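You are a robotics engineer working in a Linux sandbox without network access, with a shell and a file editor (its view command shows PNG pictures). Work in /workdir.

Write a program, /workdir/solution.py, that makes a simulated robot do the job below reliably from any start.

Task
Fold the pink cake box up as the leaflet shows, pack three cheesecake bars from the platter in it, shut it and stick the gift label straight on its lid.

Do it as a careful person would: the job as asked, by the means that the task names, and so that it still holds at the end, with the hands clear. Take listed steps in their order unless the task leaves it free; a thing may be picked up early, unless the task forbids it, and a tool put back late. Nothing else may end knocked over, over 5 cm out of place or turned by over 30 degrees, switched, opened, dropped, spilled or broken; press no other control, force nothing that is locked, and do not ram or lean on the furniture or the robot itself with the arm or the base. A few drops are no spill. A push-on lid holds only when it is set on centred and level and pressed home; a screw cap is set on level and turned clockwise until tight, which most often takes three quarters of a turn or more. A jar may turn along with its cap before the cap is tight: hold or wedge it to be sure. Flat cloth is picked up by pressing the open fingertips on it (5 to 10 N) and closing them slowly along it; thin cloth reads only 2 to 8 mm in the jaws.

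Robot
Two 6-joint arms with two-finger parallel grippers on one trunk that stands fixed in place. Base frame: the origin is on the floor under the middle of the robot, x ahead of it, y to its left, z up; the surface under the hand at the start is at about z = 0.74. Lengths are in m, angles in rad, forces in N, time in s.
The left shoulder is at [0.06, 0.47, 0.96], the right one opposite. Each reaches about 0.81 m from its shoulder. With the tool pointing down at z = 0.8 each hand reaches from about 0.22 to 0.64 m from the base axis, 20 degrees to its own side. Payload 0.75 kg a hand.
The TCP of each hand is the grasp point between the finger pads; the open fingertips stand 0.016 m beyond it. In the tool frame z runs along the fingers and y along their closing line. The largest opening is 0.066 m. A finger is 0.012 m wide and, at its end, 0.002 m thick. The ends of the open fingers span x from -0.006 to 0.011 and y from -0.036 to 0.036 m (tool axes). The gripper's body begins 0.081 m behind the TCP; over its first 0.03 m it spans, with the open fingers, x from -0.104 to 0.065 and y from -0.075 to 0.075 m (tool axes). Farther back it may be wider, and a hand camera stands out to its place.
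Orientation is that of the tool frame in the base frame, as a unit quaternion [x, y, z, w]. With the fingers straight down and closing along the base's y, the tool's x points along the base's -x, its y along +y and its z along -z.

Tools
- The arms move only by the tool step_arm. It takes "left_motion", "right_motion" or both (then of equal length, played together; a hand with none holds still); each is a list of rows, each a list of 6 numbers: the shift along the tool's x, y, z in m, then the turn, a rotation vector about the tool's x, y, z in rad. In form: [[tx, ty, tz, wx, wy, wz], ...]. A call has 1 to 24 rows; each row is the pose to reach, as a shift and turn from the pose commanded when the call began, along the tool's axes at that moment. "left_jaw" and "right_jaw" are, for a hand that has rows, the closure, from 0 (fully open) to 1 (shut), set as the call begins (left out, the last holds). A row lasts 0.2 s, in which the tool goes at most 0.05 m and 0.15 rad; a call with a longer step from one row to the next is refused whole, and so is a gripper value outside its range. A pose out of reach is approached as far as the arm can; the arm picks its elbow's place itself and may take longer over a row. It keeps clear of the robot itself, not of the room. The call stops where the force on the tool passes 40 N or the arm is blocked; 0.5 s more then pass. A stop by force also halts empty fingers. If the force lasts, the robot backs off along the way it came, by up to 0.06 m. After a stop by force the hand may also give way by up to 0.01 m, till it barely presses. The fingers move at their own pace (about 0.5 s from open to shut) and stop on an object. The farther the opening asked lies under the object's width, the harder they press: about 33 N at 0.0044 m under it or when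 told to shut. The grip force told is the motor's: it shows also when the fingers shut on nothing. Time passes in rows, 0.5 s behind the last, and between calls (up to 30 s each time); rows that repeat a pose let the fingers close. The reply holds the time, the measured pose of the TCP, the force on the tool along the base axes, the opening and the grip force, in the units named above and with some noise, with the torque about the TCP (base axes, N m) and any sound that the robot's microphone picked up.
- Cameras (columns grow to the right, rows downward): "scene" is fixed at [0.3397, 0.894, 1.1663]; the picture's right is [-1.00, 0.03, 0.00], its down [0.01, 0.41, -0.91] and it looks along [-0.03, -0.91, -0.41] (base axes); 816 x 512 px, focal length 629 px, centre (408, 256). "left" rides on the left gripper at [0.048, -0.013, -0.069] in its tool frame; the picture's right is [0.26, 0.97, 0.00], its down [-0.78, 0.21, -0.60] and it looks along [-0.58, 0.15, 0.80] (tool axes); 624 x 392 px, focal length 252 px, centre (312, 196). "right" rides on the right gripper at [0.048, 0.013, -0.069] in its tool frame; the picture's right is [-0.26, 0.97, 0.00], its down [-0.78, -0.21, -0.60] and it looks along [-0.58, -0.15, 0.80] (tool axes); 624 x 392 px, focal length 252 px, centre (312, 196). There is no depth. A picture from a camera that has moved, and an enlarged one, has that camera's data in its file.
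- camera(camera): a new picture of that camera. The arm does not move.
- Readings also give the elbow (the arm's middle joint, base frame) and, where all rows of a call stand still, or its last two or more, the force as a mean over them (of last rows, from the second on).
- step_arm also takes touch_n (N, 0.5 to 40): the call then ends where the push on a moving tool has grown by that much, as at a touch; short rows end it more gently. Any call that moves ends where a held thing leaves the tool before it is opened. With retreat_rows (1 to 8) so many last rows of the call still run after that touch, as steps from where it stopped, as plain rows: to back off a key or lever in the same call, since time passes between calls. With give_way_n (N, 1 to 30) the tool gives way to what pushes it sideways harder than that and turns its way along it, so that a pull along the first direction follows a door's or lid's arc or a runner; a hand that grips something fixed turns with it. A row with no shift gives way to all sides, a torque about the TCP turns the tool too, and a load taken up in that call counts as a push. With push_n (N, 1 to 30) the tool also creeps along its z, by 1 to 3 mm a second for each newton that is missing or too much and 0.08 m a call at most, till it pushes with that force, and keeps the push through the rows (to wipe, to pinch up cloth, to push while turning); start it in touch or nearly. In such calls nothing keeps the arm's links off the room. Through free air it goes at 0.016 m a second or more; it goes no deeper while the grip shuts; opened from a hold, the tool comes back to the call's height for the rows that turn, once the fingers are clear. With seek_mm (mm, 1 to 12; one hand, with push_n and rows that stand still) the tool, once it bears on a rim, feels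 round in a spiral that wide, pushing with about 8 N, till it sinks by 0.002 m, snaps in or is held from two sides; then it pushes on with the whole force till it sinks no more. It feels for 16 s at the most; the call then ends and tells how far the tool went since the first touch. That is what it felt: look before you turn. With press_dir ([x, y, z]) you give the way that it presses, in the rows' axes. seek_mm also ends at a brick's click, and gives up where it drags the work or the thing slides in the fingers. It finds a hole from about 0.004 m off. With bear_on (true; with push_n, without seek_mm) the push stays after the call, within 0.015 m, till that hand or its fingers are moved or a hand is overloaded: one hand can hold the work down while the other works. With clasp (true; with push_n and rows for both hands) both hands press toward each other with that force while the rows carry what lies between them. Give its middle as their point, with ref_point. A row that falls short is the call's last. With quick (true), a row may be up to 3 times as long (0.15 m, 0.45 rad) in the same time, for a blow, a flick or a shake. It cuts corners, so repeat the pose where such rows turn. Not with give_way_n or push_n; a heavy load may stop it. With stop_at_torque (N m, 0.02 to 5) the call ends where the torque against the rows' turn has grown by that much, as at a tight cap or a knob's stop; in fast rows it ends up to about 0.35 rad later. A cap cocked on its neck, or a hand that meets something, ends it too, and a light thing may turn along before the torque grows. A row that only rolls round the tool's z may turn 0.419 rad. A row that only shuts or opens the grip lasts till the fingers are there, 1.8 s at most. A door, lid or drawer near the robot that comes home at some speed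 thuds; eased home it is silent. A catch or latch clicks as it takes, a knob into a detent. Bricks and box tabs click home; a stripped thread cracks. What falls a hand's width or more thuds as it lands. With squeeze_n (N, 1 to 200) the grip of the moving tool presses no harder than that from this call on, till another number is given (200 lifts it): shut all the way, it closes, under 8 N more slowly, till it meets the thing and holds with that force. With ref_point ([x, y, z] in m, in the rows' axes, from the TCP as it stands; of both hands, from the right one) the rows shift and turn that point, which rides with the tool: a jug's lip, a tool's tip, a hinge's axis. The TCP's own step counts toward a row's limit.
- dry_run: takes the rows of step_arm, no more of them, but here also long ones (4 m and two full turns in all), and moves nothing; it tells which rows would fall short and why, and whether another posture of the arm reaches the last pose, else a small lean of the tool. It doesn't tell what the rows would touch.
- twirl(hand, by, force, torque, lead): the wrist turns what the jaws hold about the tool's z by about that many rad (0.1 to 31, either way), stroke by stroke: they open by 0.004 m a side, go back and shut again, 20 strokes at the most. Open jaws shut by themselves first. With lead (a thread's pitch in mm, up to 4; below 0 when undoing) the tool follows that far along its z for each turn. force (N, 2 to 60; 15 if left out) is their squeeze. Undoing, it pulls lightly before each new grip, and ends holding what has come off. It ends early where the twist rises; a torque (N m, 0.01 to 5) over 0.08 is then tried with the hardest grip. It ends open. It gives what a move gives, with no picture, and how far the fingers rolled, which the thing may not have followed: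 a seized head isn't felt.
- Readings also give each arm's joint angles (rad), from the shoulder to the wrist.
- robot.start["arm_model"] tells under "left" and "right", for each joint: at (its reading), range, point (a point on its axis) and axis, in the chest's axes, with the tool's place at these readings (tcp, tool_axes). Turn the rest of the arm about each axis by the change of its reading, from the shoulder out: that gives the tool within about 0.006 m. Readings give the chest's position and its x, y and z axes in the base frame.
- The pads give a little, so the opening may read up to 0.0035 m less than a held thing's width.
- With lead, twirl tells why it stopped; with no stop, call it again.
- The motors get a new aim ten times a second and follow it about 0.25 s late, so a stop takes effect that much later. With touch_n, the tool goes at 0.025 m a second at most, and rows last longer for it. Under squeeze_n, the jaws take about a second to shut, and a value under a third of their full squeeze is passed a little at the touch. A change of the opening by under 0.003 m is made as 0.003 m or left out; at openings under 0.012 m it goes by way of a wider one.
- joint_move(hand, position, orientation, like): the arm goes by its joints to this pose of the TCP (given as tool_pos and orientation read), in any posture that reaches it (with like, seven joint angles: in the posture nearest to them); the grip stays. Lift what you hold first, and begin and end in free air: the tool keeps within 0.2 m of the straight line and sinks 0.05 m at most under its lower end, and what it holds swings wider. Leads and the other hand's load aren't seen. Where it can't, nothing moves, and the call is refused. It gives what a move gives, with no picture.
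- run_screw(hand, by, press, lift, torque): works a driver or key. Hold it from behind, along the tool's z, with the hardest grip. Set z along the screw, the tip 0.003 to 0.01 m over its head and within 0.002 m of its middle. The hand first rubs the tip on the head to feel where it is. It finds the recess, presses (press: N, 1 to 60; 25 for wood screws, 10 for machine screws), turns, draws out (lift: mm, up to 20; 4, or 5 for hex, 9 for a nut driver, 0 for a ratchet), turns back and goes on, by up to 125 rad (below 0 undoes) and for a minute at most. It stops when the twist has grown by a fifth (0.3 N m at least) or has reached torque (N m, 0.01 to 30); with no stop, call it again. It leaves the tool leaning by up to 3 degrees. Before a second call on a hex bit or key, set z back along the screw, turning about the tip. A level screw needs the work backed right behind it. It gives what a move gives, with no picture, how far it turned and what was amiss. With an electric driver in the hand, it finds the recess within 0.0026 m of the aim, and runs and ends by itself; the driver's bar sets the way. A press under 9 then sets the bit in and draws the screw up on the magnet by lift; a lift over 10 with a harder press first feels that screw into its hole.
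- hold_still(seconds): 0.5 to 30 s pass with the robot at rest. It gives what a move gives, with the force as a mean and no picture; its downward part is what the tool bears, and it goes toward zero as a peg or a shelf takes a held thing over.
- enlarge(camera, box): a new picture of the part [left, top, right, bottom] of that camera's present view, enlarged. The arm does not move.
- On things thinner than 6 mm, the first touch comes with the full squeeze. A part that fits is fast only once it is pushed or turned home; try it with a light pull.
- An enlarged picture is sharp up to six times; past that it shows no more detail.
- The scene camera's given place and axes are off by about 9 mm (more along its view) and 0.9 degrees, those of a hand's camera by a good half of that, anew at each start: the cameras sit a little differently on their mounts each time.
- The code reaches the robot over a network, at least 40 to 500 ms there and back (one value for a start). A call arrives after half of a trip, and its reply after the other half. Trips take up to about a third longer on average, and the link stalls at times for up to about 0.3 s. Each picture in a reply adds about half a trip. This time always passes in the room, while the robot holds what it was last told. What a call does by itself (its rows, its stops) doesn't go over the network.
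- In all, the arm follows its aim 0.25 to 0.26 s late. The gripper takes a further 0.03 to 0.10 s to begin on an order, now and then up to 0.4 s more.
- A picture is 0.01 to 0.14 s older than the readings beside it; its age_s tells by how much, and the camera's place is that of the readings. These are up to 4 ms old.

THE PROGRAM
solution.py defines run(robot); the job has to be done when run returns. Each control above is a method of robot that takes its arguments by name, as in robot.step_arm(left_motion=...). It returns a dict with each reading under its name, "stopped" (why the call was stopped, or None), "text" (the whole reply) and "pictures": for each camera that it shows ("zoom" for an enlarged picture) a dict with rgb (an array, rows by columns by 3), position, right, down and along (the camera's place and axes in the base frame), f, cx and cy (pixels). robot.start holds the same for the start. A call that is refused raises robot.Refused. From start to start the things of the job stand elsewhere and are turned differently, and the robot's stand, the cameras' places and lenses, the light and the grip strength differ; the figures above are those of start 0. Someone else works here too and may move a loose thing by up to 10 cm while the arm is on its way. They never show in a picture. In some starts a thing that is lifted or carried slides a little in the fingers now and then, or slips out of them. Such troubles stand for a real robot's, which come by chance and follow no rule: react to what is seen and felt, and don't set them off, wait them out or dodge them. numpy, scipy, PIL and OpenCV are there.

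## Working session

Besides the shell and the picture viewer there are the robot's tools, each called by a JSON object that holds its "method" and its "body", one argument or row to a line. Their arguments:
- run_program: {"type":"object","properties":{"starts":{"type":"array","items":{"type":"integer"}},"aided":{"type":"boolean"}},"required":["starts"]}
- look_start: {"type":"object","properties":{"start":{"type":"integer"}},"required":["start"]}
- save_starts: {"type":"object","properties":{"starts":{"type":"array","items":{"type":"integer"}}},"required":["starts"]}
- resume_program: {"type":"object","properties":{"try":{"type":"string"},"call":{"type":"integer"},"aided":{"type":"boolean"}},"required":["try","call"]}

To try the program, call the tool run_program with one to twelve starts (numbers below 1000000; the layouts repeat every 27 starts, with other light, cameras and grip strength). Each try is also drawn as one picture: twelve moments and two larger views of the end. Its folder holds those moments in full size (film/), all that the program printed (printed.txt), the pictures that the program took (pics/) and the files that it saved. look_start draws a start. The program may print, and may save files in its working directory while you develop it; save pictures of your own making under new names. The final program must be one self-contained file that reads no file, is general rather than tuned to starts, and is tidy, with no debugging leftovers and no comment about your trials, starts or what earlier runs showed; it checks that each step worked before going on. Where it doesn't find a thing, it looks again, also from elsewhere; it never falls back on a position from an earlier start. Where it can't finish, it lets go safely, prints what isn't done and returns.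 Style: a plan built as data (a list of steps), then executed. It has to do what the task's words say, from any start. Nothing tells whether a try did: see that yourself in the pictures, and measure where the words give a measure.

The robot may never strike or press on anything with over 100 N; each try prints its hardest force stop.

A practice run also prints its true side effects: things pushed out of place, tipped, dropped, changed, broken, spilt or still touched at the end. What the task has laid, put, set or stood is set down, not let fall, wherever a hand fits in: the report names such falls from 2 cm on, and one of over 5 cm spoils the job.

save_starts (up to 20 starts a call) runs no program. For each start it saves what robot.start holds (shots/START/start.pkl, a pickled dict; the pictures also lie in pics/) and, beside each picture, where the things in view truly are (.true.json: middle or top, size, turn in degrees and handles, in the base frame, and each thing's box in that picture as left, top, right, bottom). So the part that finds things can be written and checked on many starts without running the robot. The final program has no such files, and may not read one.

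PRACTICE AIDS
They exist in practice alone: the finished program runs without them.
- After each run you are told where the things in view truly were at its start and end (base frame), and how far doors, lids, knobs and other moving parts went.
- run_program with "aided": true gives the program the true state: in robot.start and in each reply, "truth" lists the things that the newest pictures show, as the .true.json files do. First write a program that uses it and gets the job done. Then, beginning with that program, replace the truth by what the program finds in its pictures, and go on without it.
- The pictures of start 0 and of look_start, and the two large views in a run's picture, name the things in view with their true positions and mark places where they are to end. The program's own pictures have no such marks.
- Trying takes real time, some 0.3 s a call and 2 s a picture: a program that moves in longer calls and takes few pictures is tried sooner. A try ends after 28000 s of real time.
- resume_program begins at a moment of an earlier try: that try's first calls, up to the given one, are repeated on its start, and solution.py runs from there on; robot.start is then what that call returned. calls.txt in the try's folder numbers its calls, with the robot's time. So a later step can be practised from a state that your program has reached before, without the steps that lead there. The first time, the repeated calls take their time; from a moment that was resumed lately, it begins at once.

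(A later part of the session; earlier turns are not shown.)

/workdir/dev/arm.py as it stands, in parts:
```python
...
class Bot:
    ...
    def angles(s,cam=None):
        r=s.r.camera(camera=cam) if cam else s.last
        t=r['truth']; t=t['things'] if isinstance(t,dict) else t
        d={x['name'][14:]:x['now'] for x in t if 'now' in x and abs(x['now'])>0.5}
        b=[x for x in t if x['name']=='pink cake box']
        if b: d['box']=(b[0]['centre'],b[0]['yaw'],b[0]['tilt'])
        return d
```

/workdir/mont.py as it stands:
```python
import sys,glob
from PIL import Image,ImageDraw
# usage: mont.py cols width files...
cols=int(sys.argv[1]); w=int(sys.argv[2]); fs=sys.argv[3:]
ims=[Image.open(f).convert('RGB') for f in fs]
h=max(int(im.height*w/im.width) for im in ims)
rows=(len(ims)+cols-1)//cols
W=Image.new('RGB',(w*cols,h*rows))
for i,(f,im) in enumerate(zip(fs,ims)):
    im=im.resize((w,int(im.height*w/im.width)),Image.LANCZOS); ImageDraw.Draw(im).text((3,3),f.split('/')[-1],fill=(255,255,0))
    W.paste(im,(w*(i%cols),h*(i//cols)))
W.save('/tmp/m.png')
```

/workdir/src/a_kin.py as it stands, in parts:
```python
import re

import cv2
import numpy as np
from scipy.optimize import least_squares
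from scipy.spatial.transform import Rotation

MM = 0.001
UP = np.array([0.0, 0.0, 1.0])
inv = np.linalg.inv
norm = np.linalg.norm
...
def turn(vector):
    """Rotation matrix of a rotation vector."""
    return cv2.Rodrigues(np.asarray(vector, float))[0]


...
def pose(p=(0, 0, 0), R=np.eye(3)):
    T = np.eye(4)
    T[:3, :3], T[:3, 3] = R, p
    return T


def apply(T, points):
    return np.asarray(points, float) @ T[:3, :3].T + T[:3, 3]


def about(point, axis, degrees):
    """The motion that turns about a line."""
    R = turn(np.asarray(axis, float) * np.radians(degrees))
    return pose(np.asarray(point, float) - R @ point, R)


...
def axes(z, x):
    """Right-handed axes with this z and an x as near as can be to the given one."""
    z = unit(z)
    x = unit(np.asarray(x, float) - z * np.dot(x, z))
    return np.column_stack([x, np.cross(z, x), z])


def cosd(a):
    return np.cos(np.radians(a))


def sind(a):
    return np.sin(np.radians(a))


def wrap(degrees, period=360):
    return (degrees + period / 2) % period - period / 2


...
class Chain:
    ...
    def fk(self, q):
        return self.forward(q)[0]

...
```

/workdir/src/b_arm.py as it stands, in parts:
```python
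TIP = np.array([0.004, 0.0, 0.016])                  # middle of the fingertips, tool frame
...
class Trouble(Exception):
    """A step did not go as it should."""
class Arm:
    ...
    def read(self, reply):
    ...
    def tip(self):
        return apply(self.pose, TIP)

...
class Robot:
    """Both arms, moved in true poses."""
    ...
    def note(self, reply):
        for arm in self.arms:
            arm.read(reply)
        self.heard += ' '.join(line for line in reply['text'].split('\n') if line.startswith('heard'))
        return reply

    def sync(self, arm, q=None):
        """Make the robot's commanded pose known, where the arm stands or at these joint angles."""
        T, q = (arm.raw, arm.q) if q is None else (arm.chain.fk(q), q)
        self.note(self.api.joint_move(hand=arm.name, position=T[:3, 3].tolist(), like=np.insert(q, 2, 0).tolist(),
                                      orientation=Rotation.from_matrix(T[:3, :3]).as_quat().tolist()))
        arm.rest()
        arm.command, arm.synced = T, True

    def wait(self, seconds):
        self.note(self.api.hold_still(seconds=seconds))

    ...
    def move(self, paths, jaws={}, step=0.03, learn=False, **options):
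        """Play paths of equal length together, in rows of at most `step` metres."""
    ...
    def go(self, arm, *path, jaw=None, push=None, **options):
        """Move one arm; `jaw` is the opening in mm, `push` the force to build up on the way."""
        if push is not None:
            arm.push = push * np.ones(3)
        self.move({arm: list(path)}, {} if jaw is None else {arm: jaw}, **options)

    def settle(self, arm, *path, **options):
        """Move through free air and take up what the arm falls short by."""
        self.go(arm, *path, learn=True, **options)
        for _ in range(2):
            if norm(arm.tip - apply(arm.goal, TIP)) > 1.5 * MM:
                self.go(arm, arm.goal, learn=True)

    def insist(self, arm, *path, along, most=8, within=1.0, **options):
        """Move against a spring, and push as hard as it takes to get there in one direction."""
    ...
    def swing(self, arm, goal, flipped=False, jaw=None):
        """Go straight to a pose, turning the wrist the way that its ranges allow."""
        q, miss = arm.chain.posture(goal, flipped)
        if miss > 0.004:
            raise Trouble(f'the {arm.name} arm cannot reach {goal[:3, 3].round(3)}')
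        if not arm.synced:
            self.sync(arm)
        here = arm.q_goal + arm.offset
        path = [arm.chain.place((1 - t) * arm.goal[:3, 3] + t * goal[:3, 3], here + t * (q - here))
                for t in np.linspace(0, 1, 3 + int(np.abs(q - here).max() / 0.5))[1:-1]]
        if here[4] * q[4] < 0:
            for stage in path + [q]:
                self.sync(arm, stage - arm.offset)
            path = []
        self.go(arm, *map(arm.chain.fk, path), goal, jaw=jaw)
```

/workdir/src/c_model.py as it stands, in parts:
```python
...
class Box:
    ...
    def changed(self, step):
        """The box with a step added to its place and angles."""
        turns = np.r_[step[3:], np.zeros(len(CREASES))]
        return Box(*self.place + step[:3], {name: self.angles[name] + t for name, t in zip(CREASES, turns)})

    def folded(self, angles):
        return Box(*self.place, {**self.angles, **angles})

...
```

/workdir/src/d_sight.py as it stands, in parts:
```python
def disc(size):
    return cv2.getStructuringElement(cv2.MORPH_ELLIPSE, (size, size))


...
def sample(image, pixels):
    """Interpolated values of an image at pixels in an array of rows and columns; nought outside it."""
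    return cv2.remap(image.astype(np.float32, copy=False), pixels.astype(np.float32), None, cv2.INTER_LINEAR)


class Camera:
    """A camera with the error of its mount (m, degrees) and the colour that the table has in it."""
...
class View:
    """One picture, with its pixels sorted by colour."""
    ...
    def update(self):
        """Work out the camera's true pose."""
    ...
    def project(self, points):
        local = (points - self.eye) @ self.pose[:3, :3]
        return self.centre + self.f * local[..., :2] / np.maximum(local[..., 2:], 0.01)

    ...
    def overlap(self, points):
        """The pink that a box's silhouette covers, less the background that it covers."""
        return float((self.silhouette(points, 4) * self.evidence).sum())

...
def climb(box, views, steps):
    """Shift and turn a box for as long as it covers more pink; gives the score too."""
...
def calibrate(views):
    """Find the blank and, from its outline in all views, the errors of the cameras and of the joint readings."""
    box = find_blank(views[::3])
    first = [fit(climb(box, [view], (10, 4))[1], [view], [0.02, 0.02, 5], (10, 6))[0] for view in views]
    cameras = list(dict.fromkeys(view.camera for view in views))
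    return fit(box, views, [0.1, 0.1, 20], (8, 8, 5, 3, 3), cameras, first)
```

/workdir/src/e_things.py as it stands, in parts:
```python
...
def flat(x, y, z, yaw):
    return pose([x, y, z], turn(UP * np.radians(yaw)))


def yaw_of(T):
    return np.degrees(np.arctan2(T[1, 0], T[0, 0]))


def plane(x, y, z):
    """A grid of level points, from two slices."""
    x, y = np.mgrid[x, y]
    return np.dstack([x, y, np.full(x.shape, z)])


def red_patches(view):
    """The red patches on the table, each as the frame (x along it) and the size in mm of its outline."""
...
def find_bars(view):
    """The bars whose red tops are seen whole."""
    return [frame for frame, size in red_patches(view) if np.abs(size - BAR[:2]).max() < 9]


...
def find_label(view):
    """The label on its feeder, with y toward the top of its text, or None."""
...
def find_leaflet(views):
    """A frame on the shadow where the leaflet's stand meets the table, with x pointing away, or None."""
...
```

View /workdir/start0/pics/000_scene.png

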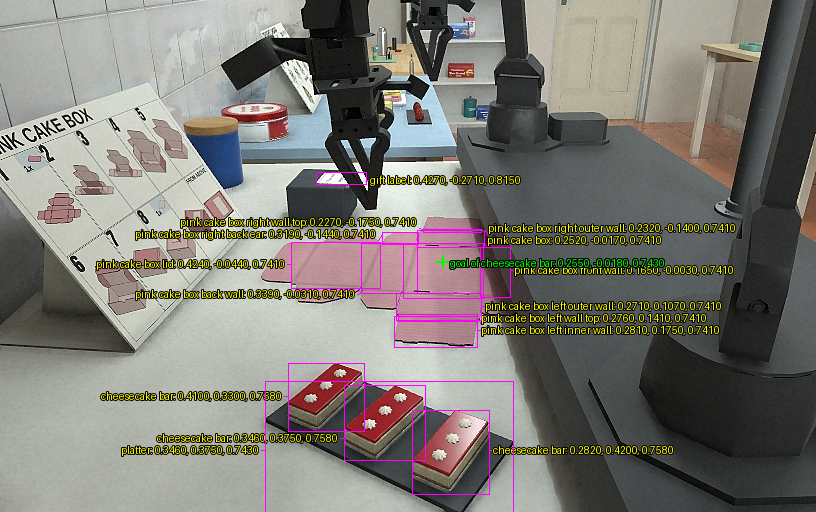

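```bash
cd /workdir; ls pics dev ck | head -60; ls runs/074_start0 runs/074_start0/pics; ls runs/001*/pics 2>/dev/null | head -30; ls runs/002*/pics 2>/dev/null | head
```

```text
ck:
1018.70_0.3007_0.4062.pkl
1019.10_0.2979_0.4054.pkl
1035.70_0.2978_0.4286.pkl
1041.70_0.3019_0.4274.pkl
105.30_0.3569_0.3576.pkl
1092.40_0.3546_0.3130.pkl
1099.80_0.3523_0.3171.pkl
110.30_0.3638_0.3630.pkl
110.60_0.3652_0.3619.pkl
1109.00_0.3847_0.3151.pkl
111.70_0.3635_0.3605.pkl
1121.20_0.3842_0.3183.pkl
1198.80_0.3353_0.3359.pkl
1224.20_0.3051_0.4633.pkl
1239.80_0.3044_0.5092.pkl
131.20_0.2746_0.3594.pkl
1322.80_0.3047_0.3736.pkl
135.20_0.3619_0.2340.pkl
136.90_0.3669_0.2735.pkl
141.60_0.3703_0.2427.pkl
142.20_0.3727_0.2437.pkl
160.30_0.4541_0.2799.pkl
162.60_0.3673_0.2784.pkl
163.20_0.3674_0.2782.pkl
166.20_0.3674_0.3626.pkl
169.80_0.3610_0.3832.pkl
180.90_0.3431_0.4828.pkl
187.00_0.4411_0.2769.pkl
19.00_0.3956_0.2888.pkl
194.20_0.3581_0.3625.pkl
195.90_0.3399_0.3480.pkl
199.30_0.3496_0.3767.pkl
208.10_0.3432_0.2730.pkl
213.10_0.4258_0.2762.pkl
216.30_0.3237_0.5932.pkl
221.20_0.4477_0.2774.pkl
223.90_0.3388_0.3492.pkl
226.20_0.3488_0.3493.pkl
24.40_0.3416_0.2883.pkl
248.70_0.3299_0.2770.pkl
249.40_0.4557_0.2800.pkl
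257.10_0.3884_0.4635.pkl
267.40_0.4406_0.2797.pkl
267.40_0.4419_0.2794.pkl
273.90_0.4426_0.2794.pkl
283.80_0.2632_0.3356.pkl
284.70_0.2839_0.4977.pkl
290.80_0.3673_0.2717.pkl
291.90_0.4038_0.3680.pkl
3.00_0.3963_0.2828.pkl
3.10_0.3963_0.2828.pkl
307.30_0.3206_0.2999.pkl
315.90_0.2979_0.3453.pkl
317.90_0.3471_0.3443.pkl
330.10_0.2431_0.3326.pkl
341.70_0.3670_0.3356.pkl
381.70_0.3636_0.3358.pkl
382.20_0.3674_0.3618.pkl
390.60_0.3584_0.2732.pkl
runs/074_start0:
cal.pkl
calls.txt
film
film.png
log.pkl
pics
printed.txt
solution.py

runs/074_start0/pics:
000_left.json
000_left.png
000_right.json
000_right.png
000_scene.json
000_scene.png
004_left.json
004_left.png
005_right.json
005_right.png
008_left.json
008_left.png
009_right.json
009_right.png
011_left.json
011_left.png
012_right.json
012_right.png
015_left.json
015_left.png
016_right.json
016_right.png
018_left.json
018_left.png
019_right.json
019_right.png
022_left.json
022_left.png
023_right.json
023_right.png
025_scene.json
025_scene.png
000_left.json
000_left.png
000_right.json
000_right.png
000_scene.json
000_scene.png
001_zoom.json
001_zoom.png
002_zoom.json
002_zoom.png
```

View /workdir/runs/074_start0/pics/009_right.png

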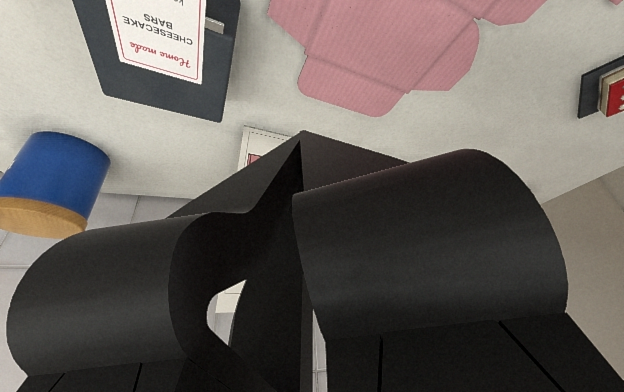

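```bash
cd /workdir; ls runs | head; ls pics | head -40; ls dev; ls runs/002*/pics | head -20; cat runs/072_start5/printed.txt | tail -30
```

```text
002_start0
003_start5
004_start5
005_start5
006_start5
007_start5
008_start5
009_start5
010_start5
011_start5
arm.py
ba.py
cal.py
col.py
exp.py
exp1.py
exp2.py
exp3.py
exp_aided_v1.py
fr.py
fr2.py
fr3.py
fr4.py
fr5.py
kin.py
mos.py
outl.py
plot.py
post.py
rect.py
rect2.py
survey_exp.py
tcal.py
top.py
tthings.py
000_left.json
000_left.png
000_right.json
000_right.png
000_scene.json
000_scene.png
001_zoom.json
001_zoom.png
002_zoom.json
002_zoom.png
003_zoom.json
003_zoom.png
004_zoom.json
004_zoom.png
005_zoom.json
005_zoom.png
resume /workdir/ck/1239.80_0.3044_0.5092.pkl /workdir/ck/1239.80_0.3045_0.5094.pkl
   [0.382, -0.028, 0.842] -84.0 33 [0.07, 0.09, 0.0] [0.819, 0.866] [-1. -3.  1.] 0.0 [ 0.355 -0.031  0.861]
       [ 1.  6. 36.] [  0. -21.  55.] [0.373, -0.008, 0.741] -82.0
   [0.383, -0.028, 0.828] -84.0 31 [0.07, 0.09, 0.0] [0.806, 0.85] [-1. -3.  0.] 0.0 [ 0.355 -0.032  0.845]
       [ 1.  7. 22.] [  1. -21.  39.] [0.373, -0.008, 0.741] -82.0
   [0.38, -0.029, 0.814] -84.0 3 [0.07, 0.09, 0.0] [0.804, 0.823] [-0.  1. -1.] 0.0 [ 0.347 -0.033  0.816]
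       [2. 4. 8.] [  1. -29.  10.] [0.373, -0.008, 0.741] -82.0
   [0.379, -0.029, 0.813] -84.0 1 [0.07, 0.09, 0.0] [0.805, 0.82] [ 1.  0. -1.] 0.01 [ 0.348 -0.032  0.817]
       [2. 3. 7.] [  1. -28.  11.] [0.373, -0.007, 0.741] -82.0
   [0.345, -0.041, 0.81] -94.0 7 [0.07, 0.09, 0.0] [0.806, 0.815] [ 2.  3. -2.] 0.01 [ 0.313 -0.037  0.813]
       [  9. -32.   4.] [  1. -64.   7.] [0.344, -0.019, 0.741] -92.0
   TEXT 858 step_arm ["right hand out of reach, approached as far as the arm can: row 1 (row 1: the arm would meet the robot's body; short by 0.019 m and 0.017 rad)"]
Traceback (most recent call last):
  File "solution.py", line 793, in run
    getattr(job, name)(*args)
    ~~~~~~~~~~~~~~~~~~^^^^^^^
  File "solution.py", line 720, in stick
    b.go(R, G(-90, 40, 35)); see()
    ~~~~^^^^^^^^^^^^^^^^^^^
  File "solution.py", line 278, in go
    self.move({arm: list(path)}, {} if jaw is None else {arm: jaw}, **options)
    ~~~~~~~~~^^^^^^^^^^^^^^^^^^^^^^^^^^^^^^^^^^^^^^^^^^^^^^^^^^^^^^^^^^^^^^^^^
  File "solution.py", line 267, in move
    raise Trouble(f'a move fell short: {stop}')
<run_path>.Trouble: a move fell short: out of reach
```

```bash
cd /workdir; python3 mont.py 2 800 runs/002_start0/pics/00[1-5]_zoom.png
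```

```text
(no output)
```

View /tmp/m.png

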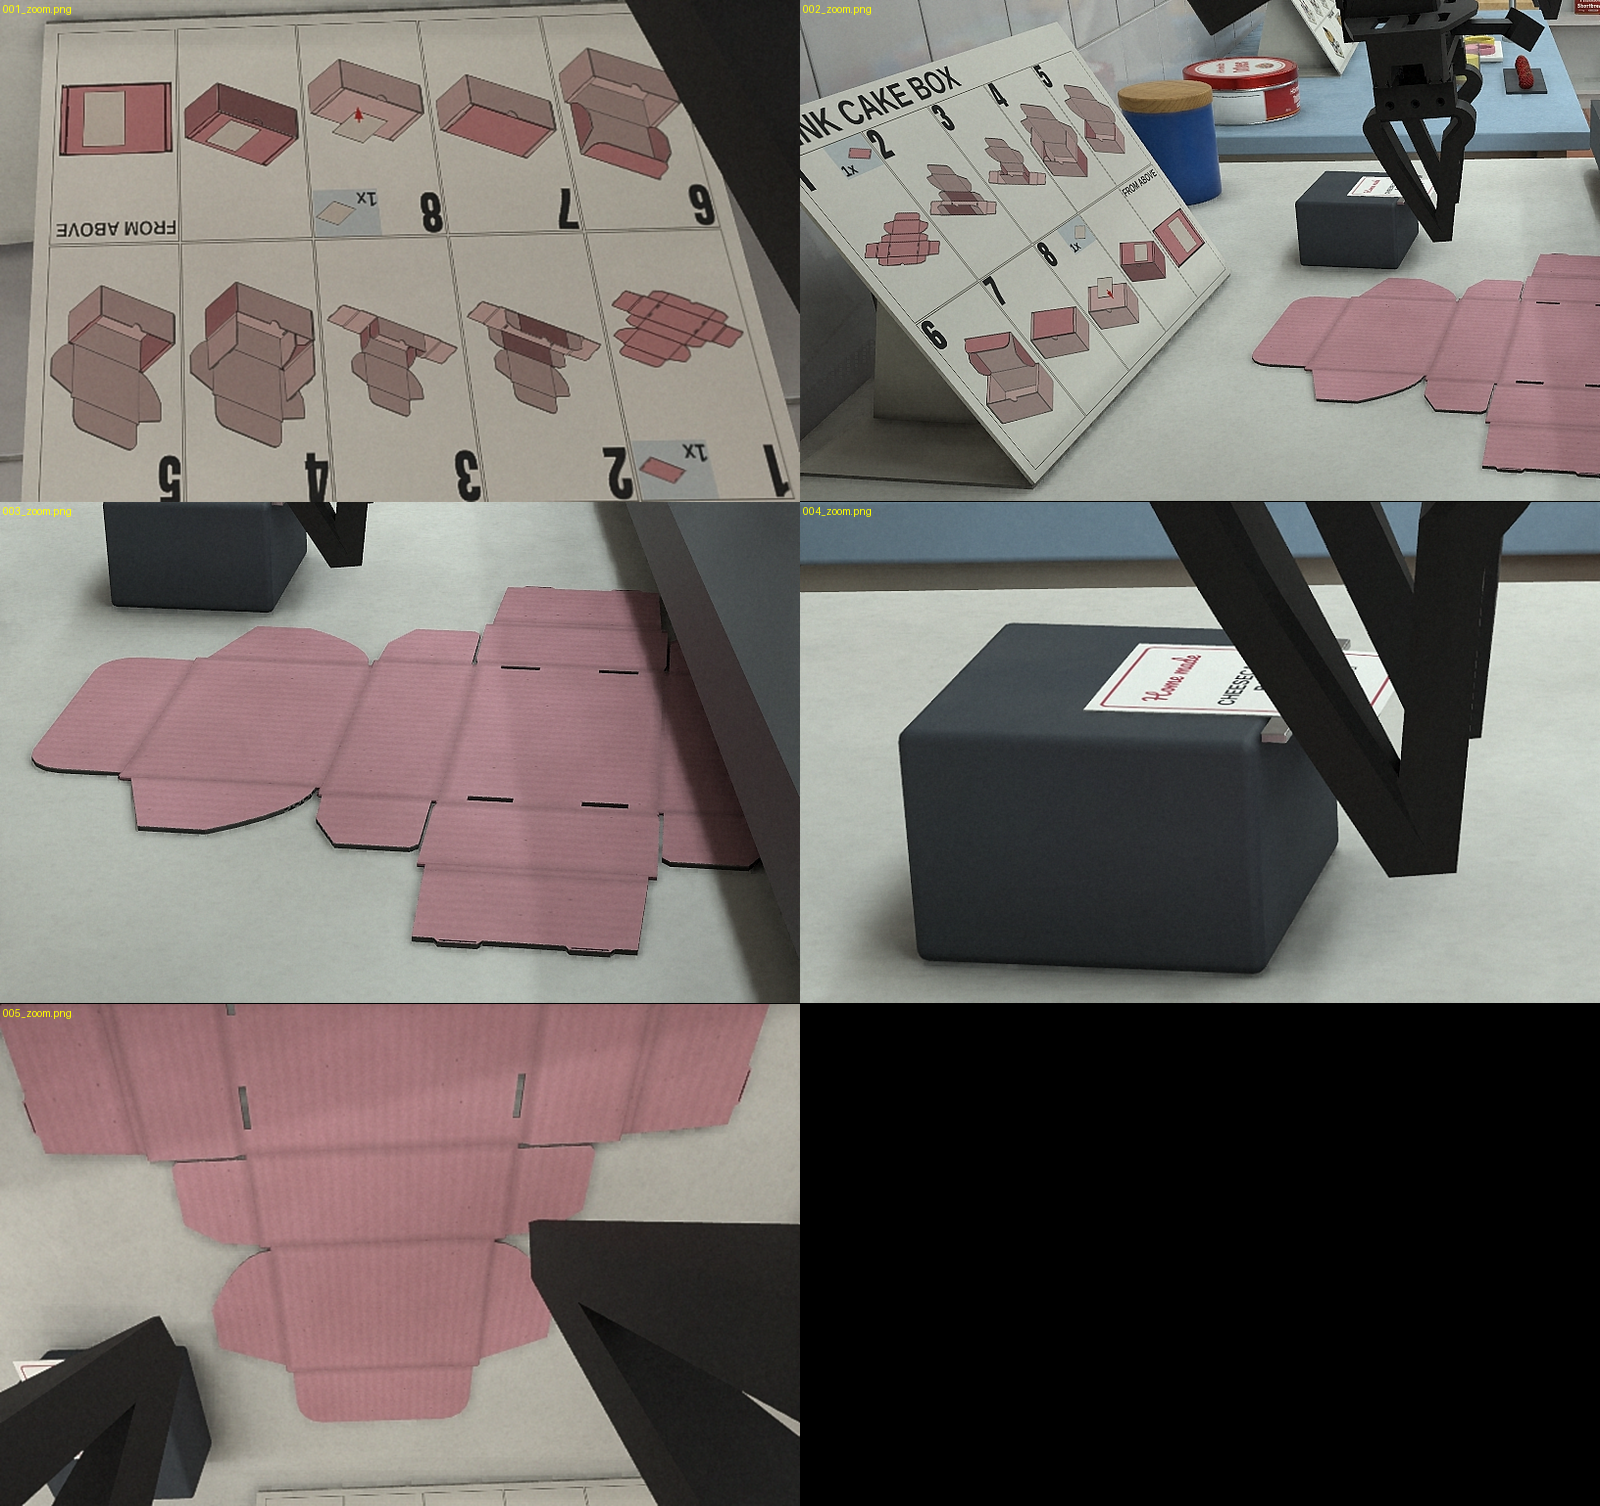

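```bash
cd /workdir; cat > src/f_room.py <<'EOF'


class Room:
    """What stands round the box, as upright blocks: a frame, half the length and width, and two heights."""

    def __init__(self):
        self.blocks = {'robot': [(np.eye(4), (0.165, 1), 0.02, 0.125), (np.eye(4), (0.085, 1), -1, 1)]}

    def note_leaflet(self, foot):
        self.blocks['leaflet'] = [(foot @ pose([0.2, 0, 0]), (0.2, 0.3), -1, 0.1)]

    def note_label(self, label):
        self.blocks['feeder'] = [(label @ pose([0, 0.038, 0]), (0.06, 0.06), -1, 0.085), (label, LABEL / 2 * MM, 0.06, 0.085)]

    def note_bars(self, bars):
        self.blocks['platter'] = [(bar, (0.058, 0.045), -1, 0.045) for bar in bars]

    def clearance(self, points):
        """The least level distance from the blocks of each set of points."""
        gaps, height = [], points[..., 2] - TABLE
        for frame, half, low, high in sum(self.blocks.values(), []):
            x, y = np.moveaxis(np.abs((points[..., :2] - frame[:2, 3]) @ frame[:2, :2]) - half, -1, 0)
            gap = np.hypot(np.maximum(x, 0), np.maximum(y, 0)) + np.minimum(np.maximum(x, y), 0)
            gaps.append(np.where((height > low) & (height < high), gap, 1).min(-1))
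        return np.min(gaps, axis=0)

    def station(self, box, need):
        """Where the box is best put for a step, or None if it stands well enough."""
        places = np.stack(np.meshgrid(*map(np.linspace, need.low, need.high, (13, 15, 9))), -1).reshape(-1, 3)
        places = np.vstack([places, [*box.place[:2], -90 + wrap(box.place[2] + 90)]])
        gaps = np.minimum(self.clearance(placed(np.vstack([bulk(box), np.array(need.hands) * MM]), places)), 0.02)
        best = (gaps - 0.12 * norm((places - need.best) * LEVER, axis=1))[:-1].argmax()
        within = (np.abs(places[-1] - np.clip(places[-1], need.low, need.high)) < (0.008, 0.008, 3)).all()
        return None if within and gaps[-1] > min(gaps[best] - 0.006, 0.008) else places[best]

    def route(self, box, goal):
        """Frames that lead the box to a place, turning it the way round that keeps it the clearest."""
        side = np.arange(-12, 13) * 0.01
        offsets = np.stack(np.meshgrid(side, side, [0], indexing='ij'), -1)[:, :, 0]
        points, sweep, routes = bulk(box), wrap(goal[2] - box.place[2]), []
        for sweep in [sweep] + [sweep - 360 * np.sign(sweep)] * int(abs(sweep) > 100):
            end = np.r_[goal[:2], box.place[2] + sweep]
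            line = np.linspace(box.place, end, 3 + int(norm((end - box.place) * LEVER) / 0.012))
            totals = [1e9 * norm(offsets, axis=2)]
            for place in line[1:]:
                crowding = np.maximum(0.02 - self.clearance(placed(points, place + offsets)), 0)
                totals.append(minimum_filter(totals[-1], 3) + 1 + (crowding / 0.003) ** 2 + (norm(offsets, axis=2) / 0.05) ** 2)
            way = [offsets[12, 12]]
            for total in totals[-2::-1]:
                near = np.abs(offsets - way[0]).max(2) < 0.015
                way.insert(0, offsets[near][total[near].argmin()])
            way[1:-1] = gaussian_filter1d(np.array(way), 1, axis=0)[1:-1]
            routes.append((totals[-1][12, 12], line + way))
        return [Box(*place).frame for place in min(routes, key=lambda route: route[0])[1]]

    def grips(self, box, route):
        """Two spots on the flat card by which the left and the right hand can drag it farthest along a route,
        and the number of the route's frames that they are good for."""
        spots = flat_spots(box)
        tips = np.array([apply(frame, spots) for frame in route])
        x, y = tips[..., 0], tips[..., 1]
        free = (self.clearance(tips[:, :, None] + UPRIGHT_HAND) > 0.012) & (x > 0.27)
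        left, right = (free & (np.hypot(x - 0.06, y + s * 0.47) < 0.58) for s in (-1, 1))
        apart = y[:, :, None] - y[:, None]
        count = np.logical_and.accumulate(left[:, :, None] & right[:, None] & (apart > 0.18)).sum(0)
        worth = count + np.minimum(apart[0], 0.3) - 0.5 * norm(spots[:, None] + spots[None], axis=2)
        pair = np.unravel_index(worth.argmax(), worth.shape)
        return spots[list(pair)] / MM, count[pair]


LEVER = np.array([1, 1, 0.003])  # metres that the box's rim goes with each of x, y and yaw
UPRIGHT_HAND = np.array([(x, y * s, z) for x, y, z in ((-25, 30, 40), (25, 30, 40), (-26, 75, 78), (22, 75, 78), (-77, 25, 78),
                                                       (104, 21, 101)) for s in (-1, 1)]) * MM


def placed(points, places):
    """Points of the box, for the box at each of these places."""
    x, y, yaw = np.moveaxis(places, -1, 0)[..., None]
    u, v, w = points.T
    return np.stack(np.broadcast_arrays(x + u * cosd(yaw) - v * sind(yaw), y + u * sind(yaw) + v * cosd(yaw), TABLE + w), -1)


def bulk(box):
    """Points on the edges of the box as it is folded, in its own frame."""
    return apply(inv(box.frame), box.edges()[0][::4])


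def flat_spots(box):
    """Spots well within the panels that lie on the table, and away from those that are raised."""
    frames, edges = box.frames(), apply(inv(box.frame), box.edges()[0])
    mask = np.zeros((600, 600), np.uint8)
    for name, panel in PANELS.items():
        if frames[name][2, 2] > cosd(10):
            cv2.fillPoly(mask, [np.round(panel[3]).astype(np.int32) + 300], 1)
    inner = cv2.erode(cv2.dilate(mask, disc(5)), disc(45))
    spots = np.array([(x, y, 0) for x in range(-195, 196, 15) for y in range(-90, 271, 15) if inner[y + 300, x + 300]]) * MM
    raised = edges[edges[:, 2] > 0.012]
    return spots[(norm(spots[:, None, :2] - raised[:, :2], axis=2) > 0.025 + 0.8 * raised[:, 2]).all(1)]
EOF
cat > src/g_bench.py <<'EOF'


AHEAD = flat(0, 0, TABLE, -90)  # a frame like the box's, with x to the robot's right and y ahead of it
PARK = (250, 300, 220), (28, 0), (-1, 0)
LOOKOUTS = [((450, 430, 360), (0, 0), (-1, 0)), ((600, 430, 360), (0, 0), (-1, 0)), ((480, 300, 360), (0, -15), (-1, 1))]
SURVEY = [((300, 290, 260), (0, -12), (0, 1)), ((160, 360, 280), (6, -38), (-0.3, 1)), ((160, 290, 150), (10, -25), (-0.8, 1)),
          ((240, 330, 160), (40, 0), (-1, 0)), ((220, 460, 180), (12, 10), (-1, -0.7)), ((140, 500, 190), (8, 12), (-0.2, -1)), PARK]
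SIDE = {-1: 'left', 1: 'right'}


def hand_pose(frame, s, tip, lean=(0, 0), mount=(0, -1)):
    """A hand with its fingertips at a point (mm), its back leaning toward x and y (degrees) and the mount of its
    camera pointing a way. With s = -1 all is mirrored to the left."""
    mirror = np.array([s, 1, 1])
    R = axes(-mirror * (*np.tan(np.radians(lean)), 1), -mirror * (*mount, 0))
    return frame @ pose(mirror * tip * MM - R @ TIP, R)


def straddle(T, way, width):
    """An open hand with one fingertip where the shut hand has both, and the other one toward a side."""
    return pose(T[:3, 1] * np.sign(T[:3, 1] @ way) * width / 2 * MM) @ T


def raised(T, height):
    return pose(UP * height * MM) @ T


def drawn_back(T, distance):
    return T @ pose([0, 0, -distance * MM])


class Bench:
    """The robot with what it has seen of the box and the room: looking, holding and dragging."""

    def __init__(self, api):
        self.bot = Robot(api)
        self.cameras = {'scene': Camera('scene'), **{arm.name: Camera(arm.name, arm) for arm in self.bot.arms}}
        self.room = Room()
        self.box, self.views = None, []
        self.folds = {}  # the angle at which each crease was left

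    def hands(self, s):
        """The arm on one side, and the other one."""
        return self.bot.arms[::-s]

    def way(self, x, y):
        return self.box.frame[:3, :3] @ (x, y, 0)

    def on(self, s, *place):
        return hand_pose(self.box.frame, s, *place)

    def where(self, arm, local=TIP):
        """A point of the hand in the box's frame, in mm."""
        return apply(inv(self.box.frame) @ arm.pose, local) / MM

    def view(self, name):
        camera = self.cameras[name]
        reply = self.bot.note(self.bot.api.camera(camera=name))
        return View(camera, reply['pictures'][name], camera.arm and camera.arm.q)

    def park(self, *sides):
        for s in sides or (1, -1):
            arm, goal = self.hands(s)[0], hand_pose(AHEAD, s, *PARK)
            if np.abs(arm.goal - goal).max() > 0.01:
                self.bot.swing(arm, goal, jaw=0)

    def withdraw(self):
        """Let go of the card and draw back whichever hand is near it, one that holds it down last."""
        for arm in sorted(self.bot.arms, key=lambda arm: -arm.push[2]):
            try:
                self.bot.sync(arm)
                if norm(arm.tip - apply(hand_pose(AHEAD, 1 if arm is self.bot.right else -1, *PARK), TIP)) > 0.06:
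                    self.bot.go(arm, arm.goal, jaw=min(66, arm.width / MM + 14), squeeze_n=200)
                    self.bot.go(arm, raised(drawn_back(arm.goal, 55), 15), step=0.015)
                    self.bot.go(arm, raised(arm.goal, max(0, 130 - (arm.tip[2] - TABLE) / MM)))
            except (Trouble, self.bot.api.Refused):
                arm.synced = False

    def survey(self):
        """Look at the blank from all round, to learn the errors of arms and cameras, and at what stands near it."""
        self.withdraw()
        views = []
        for place in SURVEY:
            self.bot.move({self.hands(s)[0]: [hand_pose(AHEAD, s, *place)] for s in SIDE}, dict.fromkeys(self.bot.arms, 0), 0.04)
            views += [self.view(name) for name in SIDE.values()]
        views.append(self.view('scene'))
        box, _, share = calibrate(views[::-1])
        for arm in self.bot.arms:
            arm.goal = arm.chain.fk(arm.q_goal + arm.offset)
        if share < 0.85:
            raise Trouble('the pictures do not agree on the blank')
        foot = find_leaflet(views)
        if foot is None:
            raise Trouble('the leaflet is not in sight')
        self.room.note_leaflet(foot)
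        self.seek_bars(box, 3)
        self.seek_label()
        self.box = box

    def seek_bars(self, box, count):
        """The bars outside the box, seen from as many lookouts as it takes."""
        bars = []
        for place in LOOKOUTS:
            self.bot.swing(self.bot.left, hand_pose(AHEAD, -1, *place), jaw=66)
            bars += [bar for bar in find_bars(self.view('left'))
                     if all(norm(bar[:2, 3] - other[:2, 3]) > 0.03 for other in bars) and norm(bar[:2, 3] - box.place[:2]) > 0.09]
            if len(bars) >= count:
                break
        if not bars:
            raise Trouble('no bar is in sight')
        self.room.note_bars(bars)
        return bars

    def seek_label(self):
        for place in LOOKOUTS:
            self.bot.swing(self.bot.right, hand_pose(AHEAD, 1, *place), jaw=66)
            label = find_label(self.view('right'))
            if label is not None:
                self.room.note_label(label)
                return label
        raise Trouble('the label is not in sight')

    def look(self, expected={}):
        """Park the hands and fit the box to all three pictures, with the expected folds if those fit better."""
        self.park()
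        views = self.views = [self.view(name) for name in self.cameras]
        spread = [0.03, 0.03, 10] + [12 if name in expected else 3 for name in CREASES]
        guesses = [Box(*self.box.place, {**self.folds, **folds}) for folds in [expected, {}][:1 + bool(expected)]]
        near = [np.zeros(3)]
        far = [(x, y, yaw) for x in (-0.07, 0, 0.07) for y in (-0.07, 0, 0.07) for yaw in (-25, 0, 25)]
        for seeds in (near, far):
            fits = []
            for guess in guesses:
                box = max((climb(guess.changed(seed), views, (20, 8, 4)) for seed in seeds), key=lambda result: result[0])[1]
                box, _, share = fit(box, views, spread, (12, 8, 5, 3))
                fits.append((sum(view.overlap(box.edges()[0]) for view in views), share, box))
            _, share, self.box = max(fits, key=lambda result: result[0])
            if share > 0.7:
                break
        self.folds.update({name: self.box.angles[name] for name in expected})
        if share < 0.45:
            raise Trouble('the box does not look as it should')

    def glance(self, arm):
        """Make sure, just before touching it, that the box is where it was."""
        views = [self.view(arm.name), self.view('scene')]
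        box = climb(self.box, views, (20, 8))[1]
        if norm((box.place - self.box.place) * LEVER) > 0.018:
            raise Trouble('the box has been moved')

    def hover(self, arm, spot, high=90):
        """Bring the shut fingertips from above to just over a spot."""
        height = (apply(spot, TIP)[2] - TABLE) / MM
        self.bot.swing(arm, raised(spot, max(high - height, 45)), jaw=0)
        if not any(other.push.any() for other in self.bot.arms):
            self.glance(arm)
        self.bot.settle(arm, raised(spot, 12))

    def hold(self, arm, spot, force, high=90):
        """Press the shut fingertips on a spot, and keep them there."""
        bot = self.bot
        self.hover(arm, spot, high)
        bot.go(arm, raised(spot, 2))
        bot.go(arm, arm.goal, arm.goal, push=-force * UP)
        if abs(arm.force[2] - force) > 3:
            bot.go(arm, arm.goal, push=arm.push + np.clip(arm.force[2] - force, -8, 8) * UP)

    def let_go(self, arm, rise=80):
        self.bot.go(arm, arm.goal, push=0)
        self.bot.go(arm, raised(arm.goal, rise))

    def handle(self, s):
        """Where a hand holds one side of the box down once the back wall is up."""
        if self.folds.get(f'{SIDE[s]} outer', 0) < 20:
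            return self.on(s, (138, -25, 3), (0, -10), (1, 0))
        if self.folds.get(f'{SIDE[s]} inner', 0) > 75:
            return self.on(s, (87, -20, 68), (35, 0), (1, 0))
        return self.on(s, (45, -22, 3), (4, 0), (1, 0))

    def bring(self, need):
        """Drag the box with both hands till it stands as a step needs it."""
        for _ in range(8):
            goal = self.room.station(self.box, need)
            if goal is None:
                return
            route = self.room.route(self.box, goal)
            if self.box.angles['back'] < 30:
                spots, count = self.room.grips(self.box, route)
                if count < 2:
                    raise Trouble('the hands find no hold on the blank')
                tips = [apply(inv(AHEAD) @ self.box.frame, np.r_[spot[:2], 3] * MM) / MM for spot in spots]
                self.drag([hand_pose(AHEAD, 1, tip, (0, 0), (0, 1)) for tip in tips], route[:count])
            else:
                self.drag([self.handle(s) for s in SIDE], route)
            self.look()
        raise Trouble('the box does not get to its place')

    def drag(self, spots, route, force=9):
        bot = self.bot
        for arm, spot in zip(bot.arms, spots):
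            self.hold(arm, spot, force)
        grips = {arm: apply(inv(route[0]) @ arm.goal, TIP) for arm in bot.arms}
        for first in range(1, len(route), 2):
            paths = {}
            for arm, grip in grips.items():
                ways = [apply(frame, grip) - apply(arm.goal, TIP) for frame in route[first:first + 2]]
                paths[arm] = [pose(way) @ arm.goal for way in ways]
                arm.push = 0.5 * force * ways[-1] / max(norm(ways[-1]), 0.005) + UP * (arm.push[2] + 0.5 * (arm.force[2] - force))
            bot.move(paths, step=0.008)
        for arm in bot.arms:
            arm.push = np.zeros(3)
        for rise in (10, 70):
            bot.move({arm: [raised(arm.goal, rise)] for arm in bot.arms})
        self.box = Box(*route[-1][:2, 3], yaw_of(route[-1]), self.box.angles)

    def pinch(self, arm, least=0.8, most=5):
        """Shut the jaws on the card, and check by their opening (mm) that they have it."""
        self.bot.go(arm, *[arm.goal] * 5, jaw=0, squeeze_n=200)
        if not least < arm.width / MM < most:
            raise Trouble(f'the {arm.name} hand missed the card: its jaws read {arm.width / MM:.1f} mm')
EOF
cat > src/h_job.py <<'EOF'


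class Job(Bench):
    """The skills. Each begins and ends with the hands free; s is -1 for the left side and 1 for the right."""

    def rock(self, arm, hinge, out, length, mount, top):
        """Raise a flat panel: stand one finger on its crease, draw the other against its edge, and tip the hand."""
        bot, press = self.bot, 22
        upright = self.on(1, (*hinge, CARD), (0, 0), mount)
        out = self.way(*out)
        axis = np.cross(out, UP)

        def tipped(pivot, width, angle):
            R = turn(axis * np.radians(angle)) @ upright[:3, :3]
            return straddle(pose(pivot - R @ TIP, R), out, width + 2)

        start = apply(upright, TIP) + (length - 63) * MM * out
        bot.swing(arm, raised(tipped(start, 66, -2), 60), jaw=66)
        self.glance(arm)
        bot.settle(arm, raised(tipped(start, 66, -2), 8))
        bot.go(arm, tipped(start, 66, -2))
        bot.go(arm, arm.goal, arm.goal, push=-press * UP)
        bot.go(arm, *[arm.goal] * 6, jaw=0, squeeze_n=12)
        width = arm.width / MM
        if width < 45:
            raise Trouble('the finger slid over the edge of the card')
        pivot = apply(straddle(arm.pose, -out, width + 2), TIP)
        pivot[2] = start[2]
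        for angle in (10, 25, top):
            bot.go(arm, *[tipped(pivot, width, a) for a in np.linspace(angle - 9, angle, 3)], push=-0.7 * press * UP)
        bot.wait(3)
        bot.go(arm, tipped(pivot, width, top - 10), tipped(pivot, width, top / 2))
        bot.go(arm, raised(arm.goal, 3), arm.goal, push=0, jaw=66)
        bot.go(arm, pose(0.06 * (UP + 0.2 * out)) @ arm.goal)

    def rock_front(self):
        self.rock(self.bot.right, (58, -56.5), (0, -1), 63 * cosd(min(self.box.angles['front'], 30)), (-1, 0), 50)

    def rock_side(self, s):
        self.rock(self.hands(s)[0], (s * 163.2, -10), (s, 0), 61, (0, -1), 45)

    def flap(self, s, panel, angles, x, y, slant, off=0):
        """A hand that reaches in from the side to pinch a panel at a point, with the box folded to these angles."""
        R = axes((-s * cosd(slant), -sind(slant), 0), (s * sind(slant), -cosd(slant), 0))
        return self.box.folded(angles).frames()[panel] @ pose(np.array([s * x, y, CARD / 2 + off]) * MM - R @ TIP, R)

    def back_ear(self, s, angle, wall):
        ear = f'{SIDE[s]} back ear'
        return self.flap(s, ear, {ear: angle, 'back': wall}, 107, 92.5, 36)

    def seesaw(self):
        """Press the raised front wall down so that the rest of the blank rises, and pinch the left back ear."""
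        bot, (left, right) = self.bot, self.bot.arms
        grip = about(apply(self.box.frame, [0, -56.5 * MM, 0]), self.way(1, 0), 30) @ self.back_ear(-1, 20, 0)
        finger = lambda y, z: self.on(1, (30, y, z), (20, 18), (-1, 0))
        bot.swing(left, raised(drawn_back(grip, 90), 100), True)
        bot.go(left, raised(drawn_back(grip, 70), 30), jaw=66)
        bot.swing(right, finger(-92, 80), jaw=0)
        self.glance(right)
        bot.go(right, finger(-88, 42))
        bot.go(right, finger(-97, 25), finger(-102, 5), step=0.008, push=-6 * UP)
        bot.settle(left, raised(drawn_back(grip, 60), -5))
        bot.go(left, raised(grip, -5), step=0.015)
        bot.go(left, grip)
        self.pinch(left)
        bot.go(right, self.on(1, (30, -100, 50), (20, 5), (-1, 0)), self.on(1, (200, -70, 150), (20, 5), (-1, 0)), push=0)

    def fold_back_wall(self):
        """Swing the back wall far over by its ear and press it farther, since it springs back by a third."""
        bot, (left, right) = self.bot, self.bot.arms
        ear = lambda wall: self.back_ear(-1, np.clip((90 - wall) / 2, -22, 28), wall)
        finger = lambda *tip: self.on(1, tip, (12, 10), (1, 0))
        behind = lambda wall: finger(45, 56.5 + 50 * cosd(wall), 3 + 50 * sind(wall))
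        if self.box.angles['back'] < 30:
            self.seesaw()
            bot.go(left, ear(45), step=0.01)
            start = 60
        else:
            start = self.box.angles['back']
            self.take_back_ear(-1)
        bot.go(left, *map(ear, np.linspace(start, 140, 9)), push=-6 * UP, step=0.01)
        bot.swing(right, finger(200, 40, 120), jaw=0)
        bot.go(right, finger(60, 40, 90))
        bot.settle(right, raised(behind(136), 15))
        bot.go(right, behind(136), behind(140))
        bot.go(left, left.goal, left.goal, jaw=36, push=0)
        bot.go(right, behind(147), behind(154), step=0.005, push=-12 * UP)
        bot.wait(6)
        bot.go(right, behind(147), behind(138), step=0.005, push=-3 * UP)
        bot.go(left, *[left.goal] * 5, jaw=0, push=-4 * UP)
        bot.go(right, raised(behind(138), 20), finger(60, 40, 90), finger(220, 0, 140), push=0)
        bot.go(left, ear(130), ear(120), ear(108), self.back_ear(-1, -3, 92), push=-3 * UP)
        bot.go(left, left.goal, left.goal, jaw=30, push=0)
        bot.go(left, raised(drawn_back(left.goal, 70), 20))

    def take_back_ear(self, s):
        bot, arm = self.bot, self.hands(s)[0]
        grip = self.back_ear(s, max(self.box.angles[f'{SIDE[s]} back ear'], -9), self.box.angles['back'])
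        bot.swing(arm, raised(drawn_back(grip, 100), 70), True)
        bot.settle(arm, drawn_back(grip, 60), jaw=40)
        bot.go(arm, grip, step=0.015)
        self.pinch(arm)

    def fold_back_ear(self, s):
        bot, (arm, other) = self.bot, self.hands(s)
        ear = lambda angle: self.back_ear(s, angle, 90)
        self.hold(other, self.handle(-s), 22)
        self.take_back_ear(s)
        bot.go(arm, *map(ear, np.linspace(max(self.box.angles[f'{SIDE[s]} back ear'], 0), 140, 8)))
        bot.wait(6)
        bot.go(arm, ear(120), ear(100), ear(92))
        bot.go(arm, arm.goal, arm.goal, jaw=24)
        bot.go(arm, raised(drawn_back(ear(88), 30), 20), raised(drawn_back(ear(85), 70), 50))
        self.park(s)
        self.let_go(other, 120)

    def fold_front_wall(self):
        """Push the front wall far over with a fingertip."""
        bot, (left, right) = self.bot, self.bot.arms
        finger = lambda y, z, lean: self.on(1, (35, y, z), (-15, lean), (0, -1))
        arc = lambda angle, radius, lean: finger(-56.5 - radius * cosd(angle), 1 + radius * sind(angle), lean)
        self.hold(right, self.on(1, (138, 0, 3), (18, 0), (1, 0)), 25)
        bot.swing(left, finger(-125, 100, 5), jaw=0)
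        bot.go(left, finger(-124, 16, 5))
        bot.go(left, arc(25, 58, 5), arc(40, 52, 0), arc(55, 50, -5), arc(70, 50, -10),
               *[arc(angle, 52, -12) for angle in range(85, 161, 15)], step=0.008, push=-4 * UP)
        bot.wait(12)
        bot.go(left, *[arc(angle, 52, -12) for angle in (130, 110, 90, 70)], arc(65, 60, -10), arc(75, 110, -10), step=0.015, push=0)
        self.park(-1)
        self.let_go(right, 120)

    def fold_front_ear(self, s):
        bot, (arm, other) = self.bot, self.hands(s)
        ear = lambda angle: self.on(s, (90 + 30 * cosd(angle), -57.5 + 30 * sind(angle), 36), (0, 0), (-cosd(angle), -sind(angle)))
        start = max(self.box.angles[f'{SIDE[s]} front ear'], 0)
        self.hold(other, self.handle(-s), 22)
        bot.swing(arm, raised(ear(start), 64), jaw=36)
        bot.settle(arm, raised(ear(start), 39))
        bot.go(arm, ear(start))
        self.pinch(arm)
        bot.go(arm, *map(ear, np.linspace(start, 140, 10)))
        bot.wait(8)
        bot.go(arm, ear(120), ear(100), ear(90))
        bot.go(arm, arm.goal, arm.goal, jaw=24)
        bot.go(arm, raised(ear(88), 74))
        self.park(s)
        self.let_go(other, 120)

    def across(self, s, x, y, z, lean, width=0):
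        """A hand whose jaws open across a side wall, with its outer fingertip at a point."""
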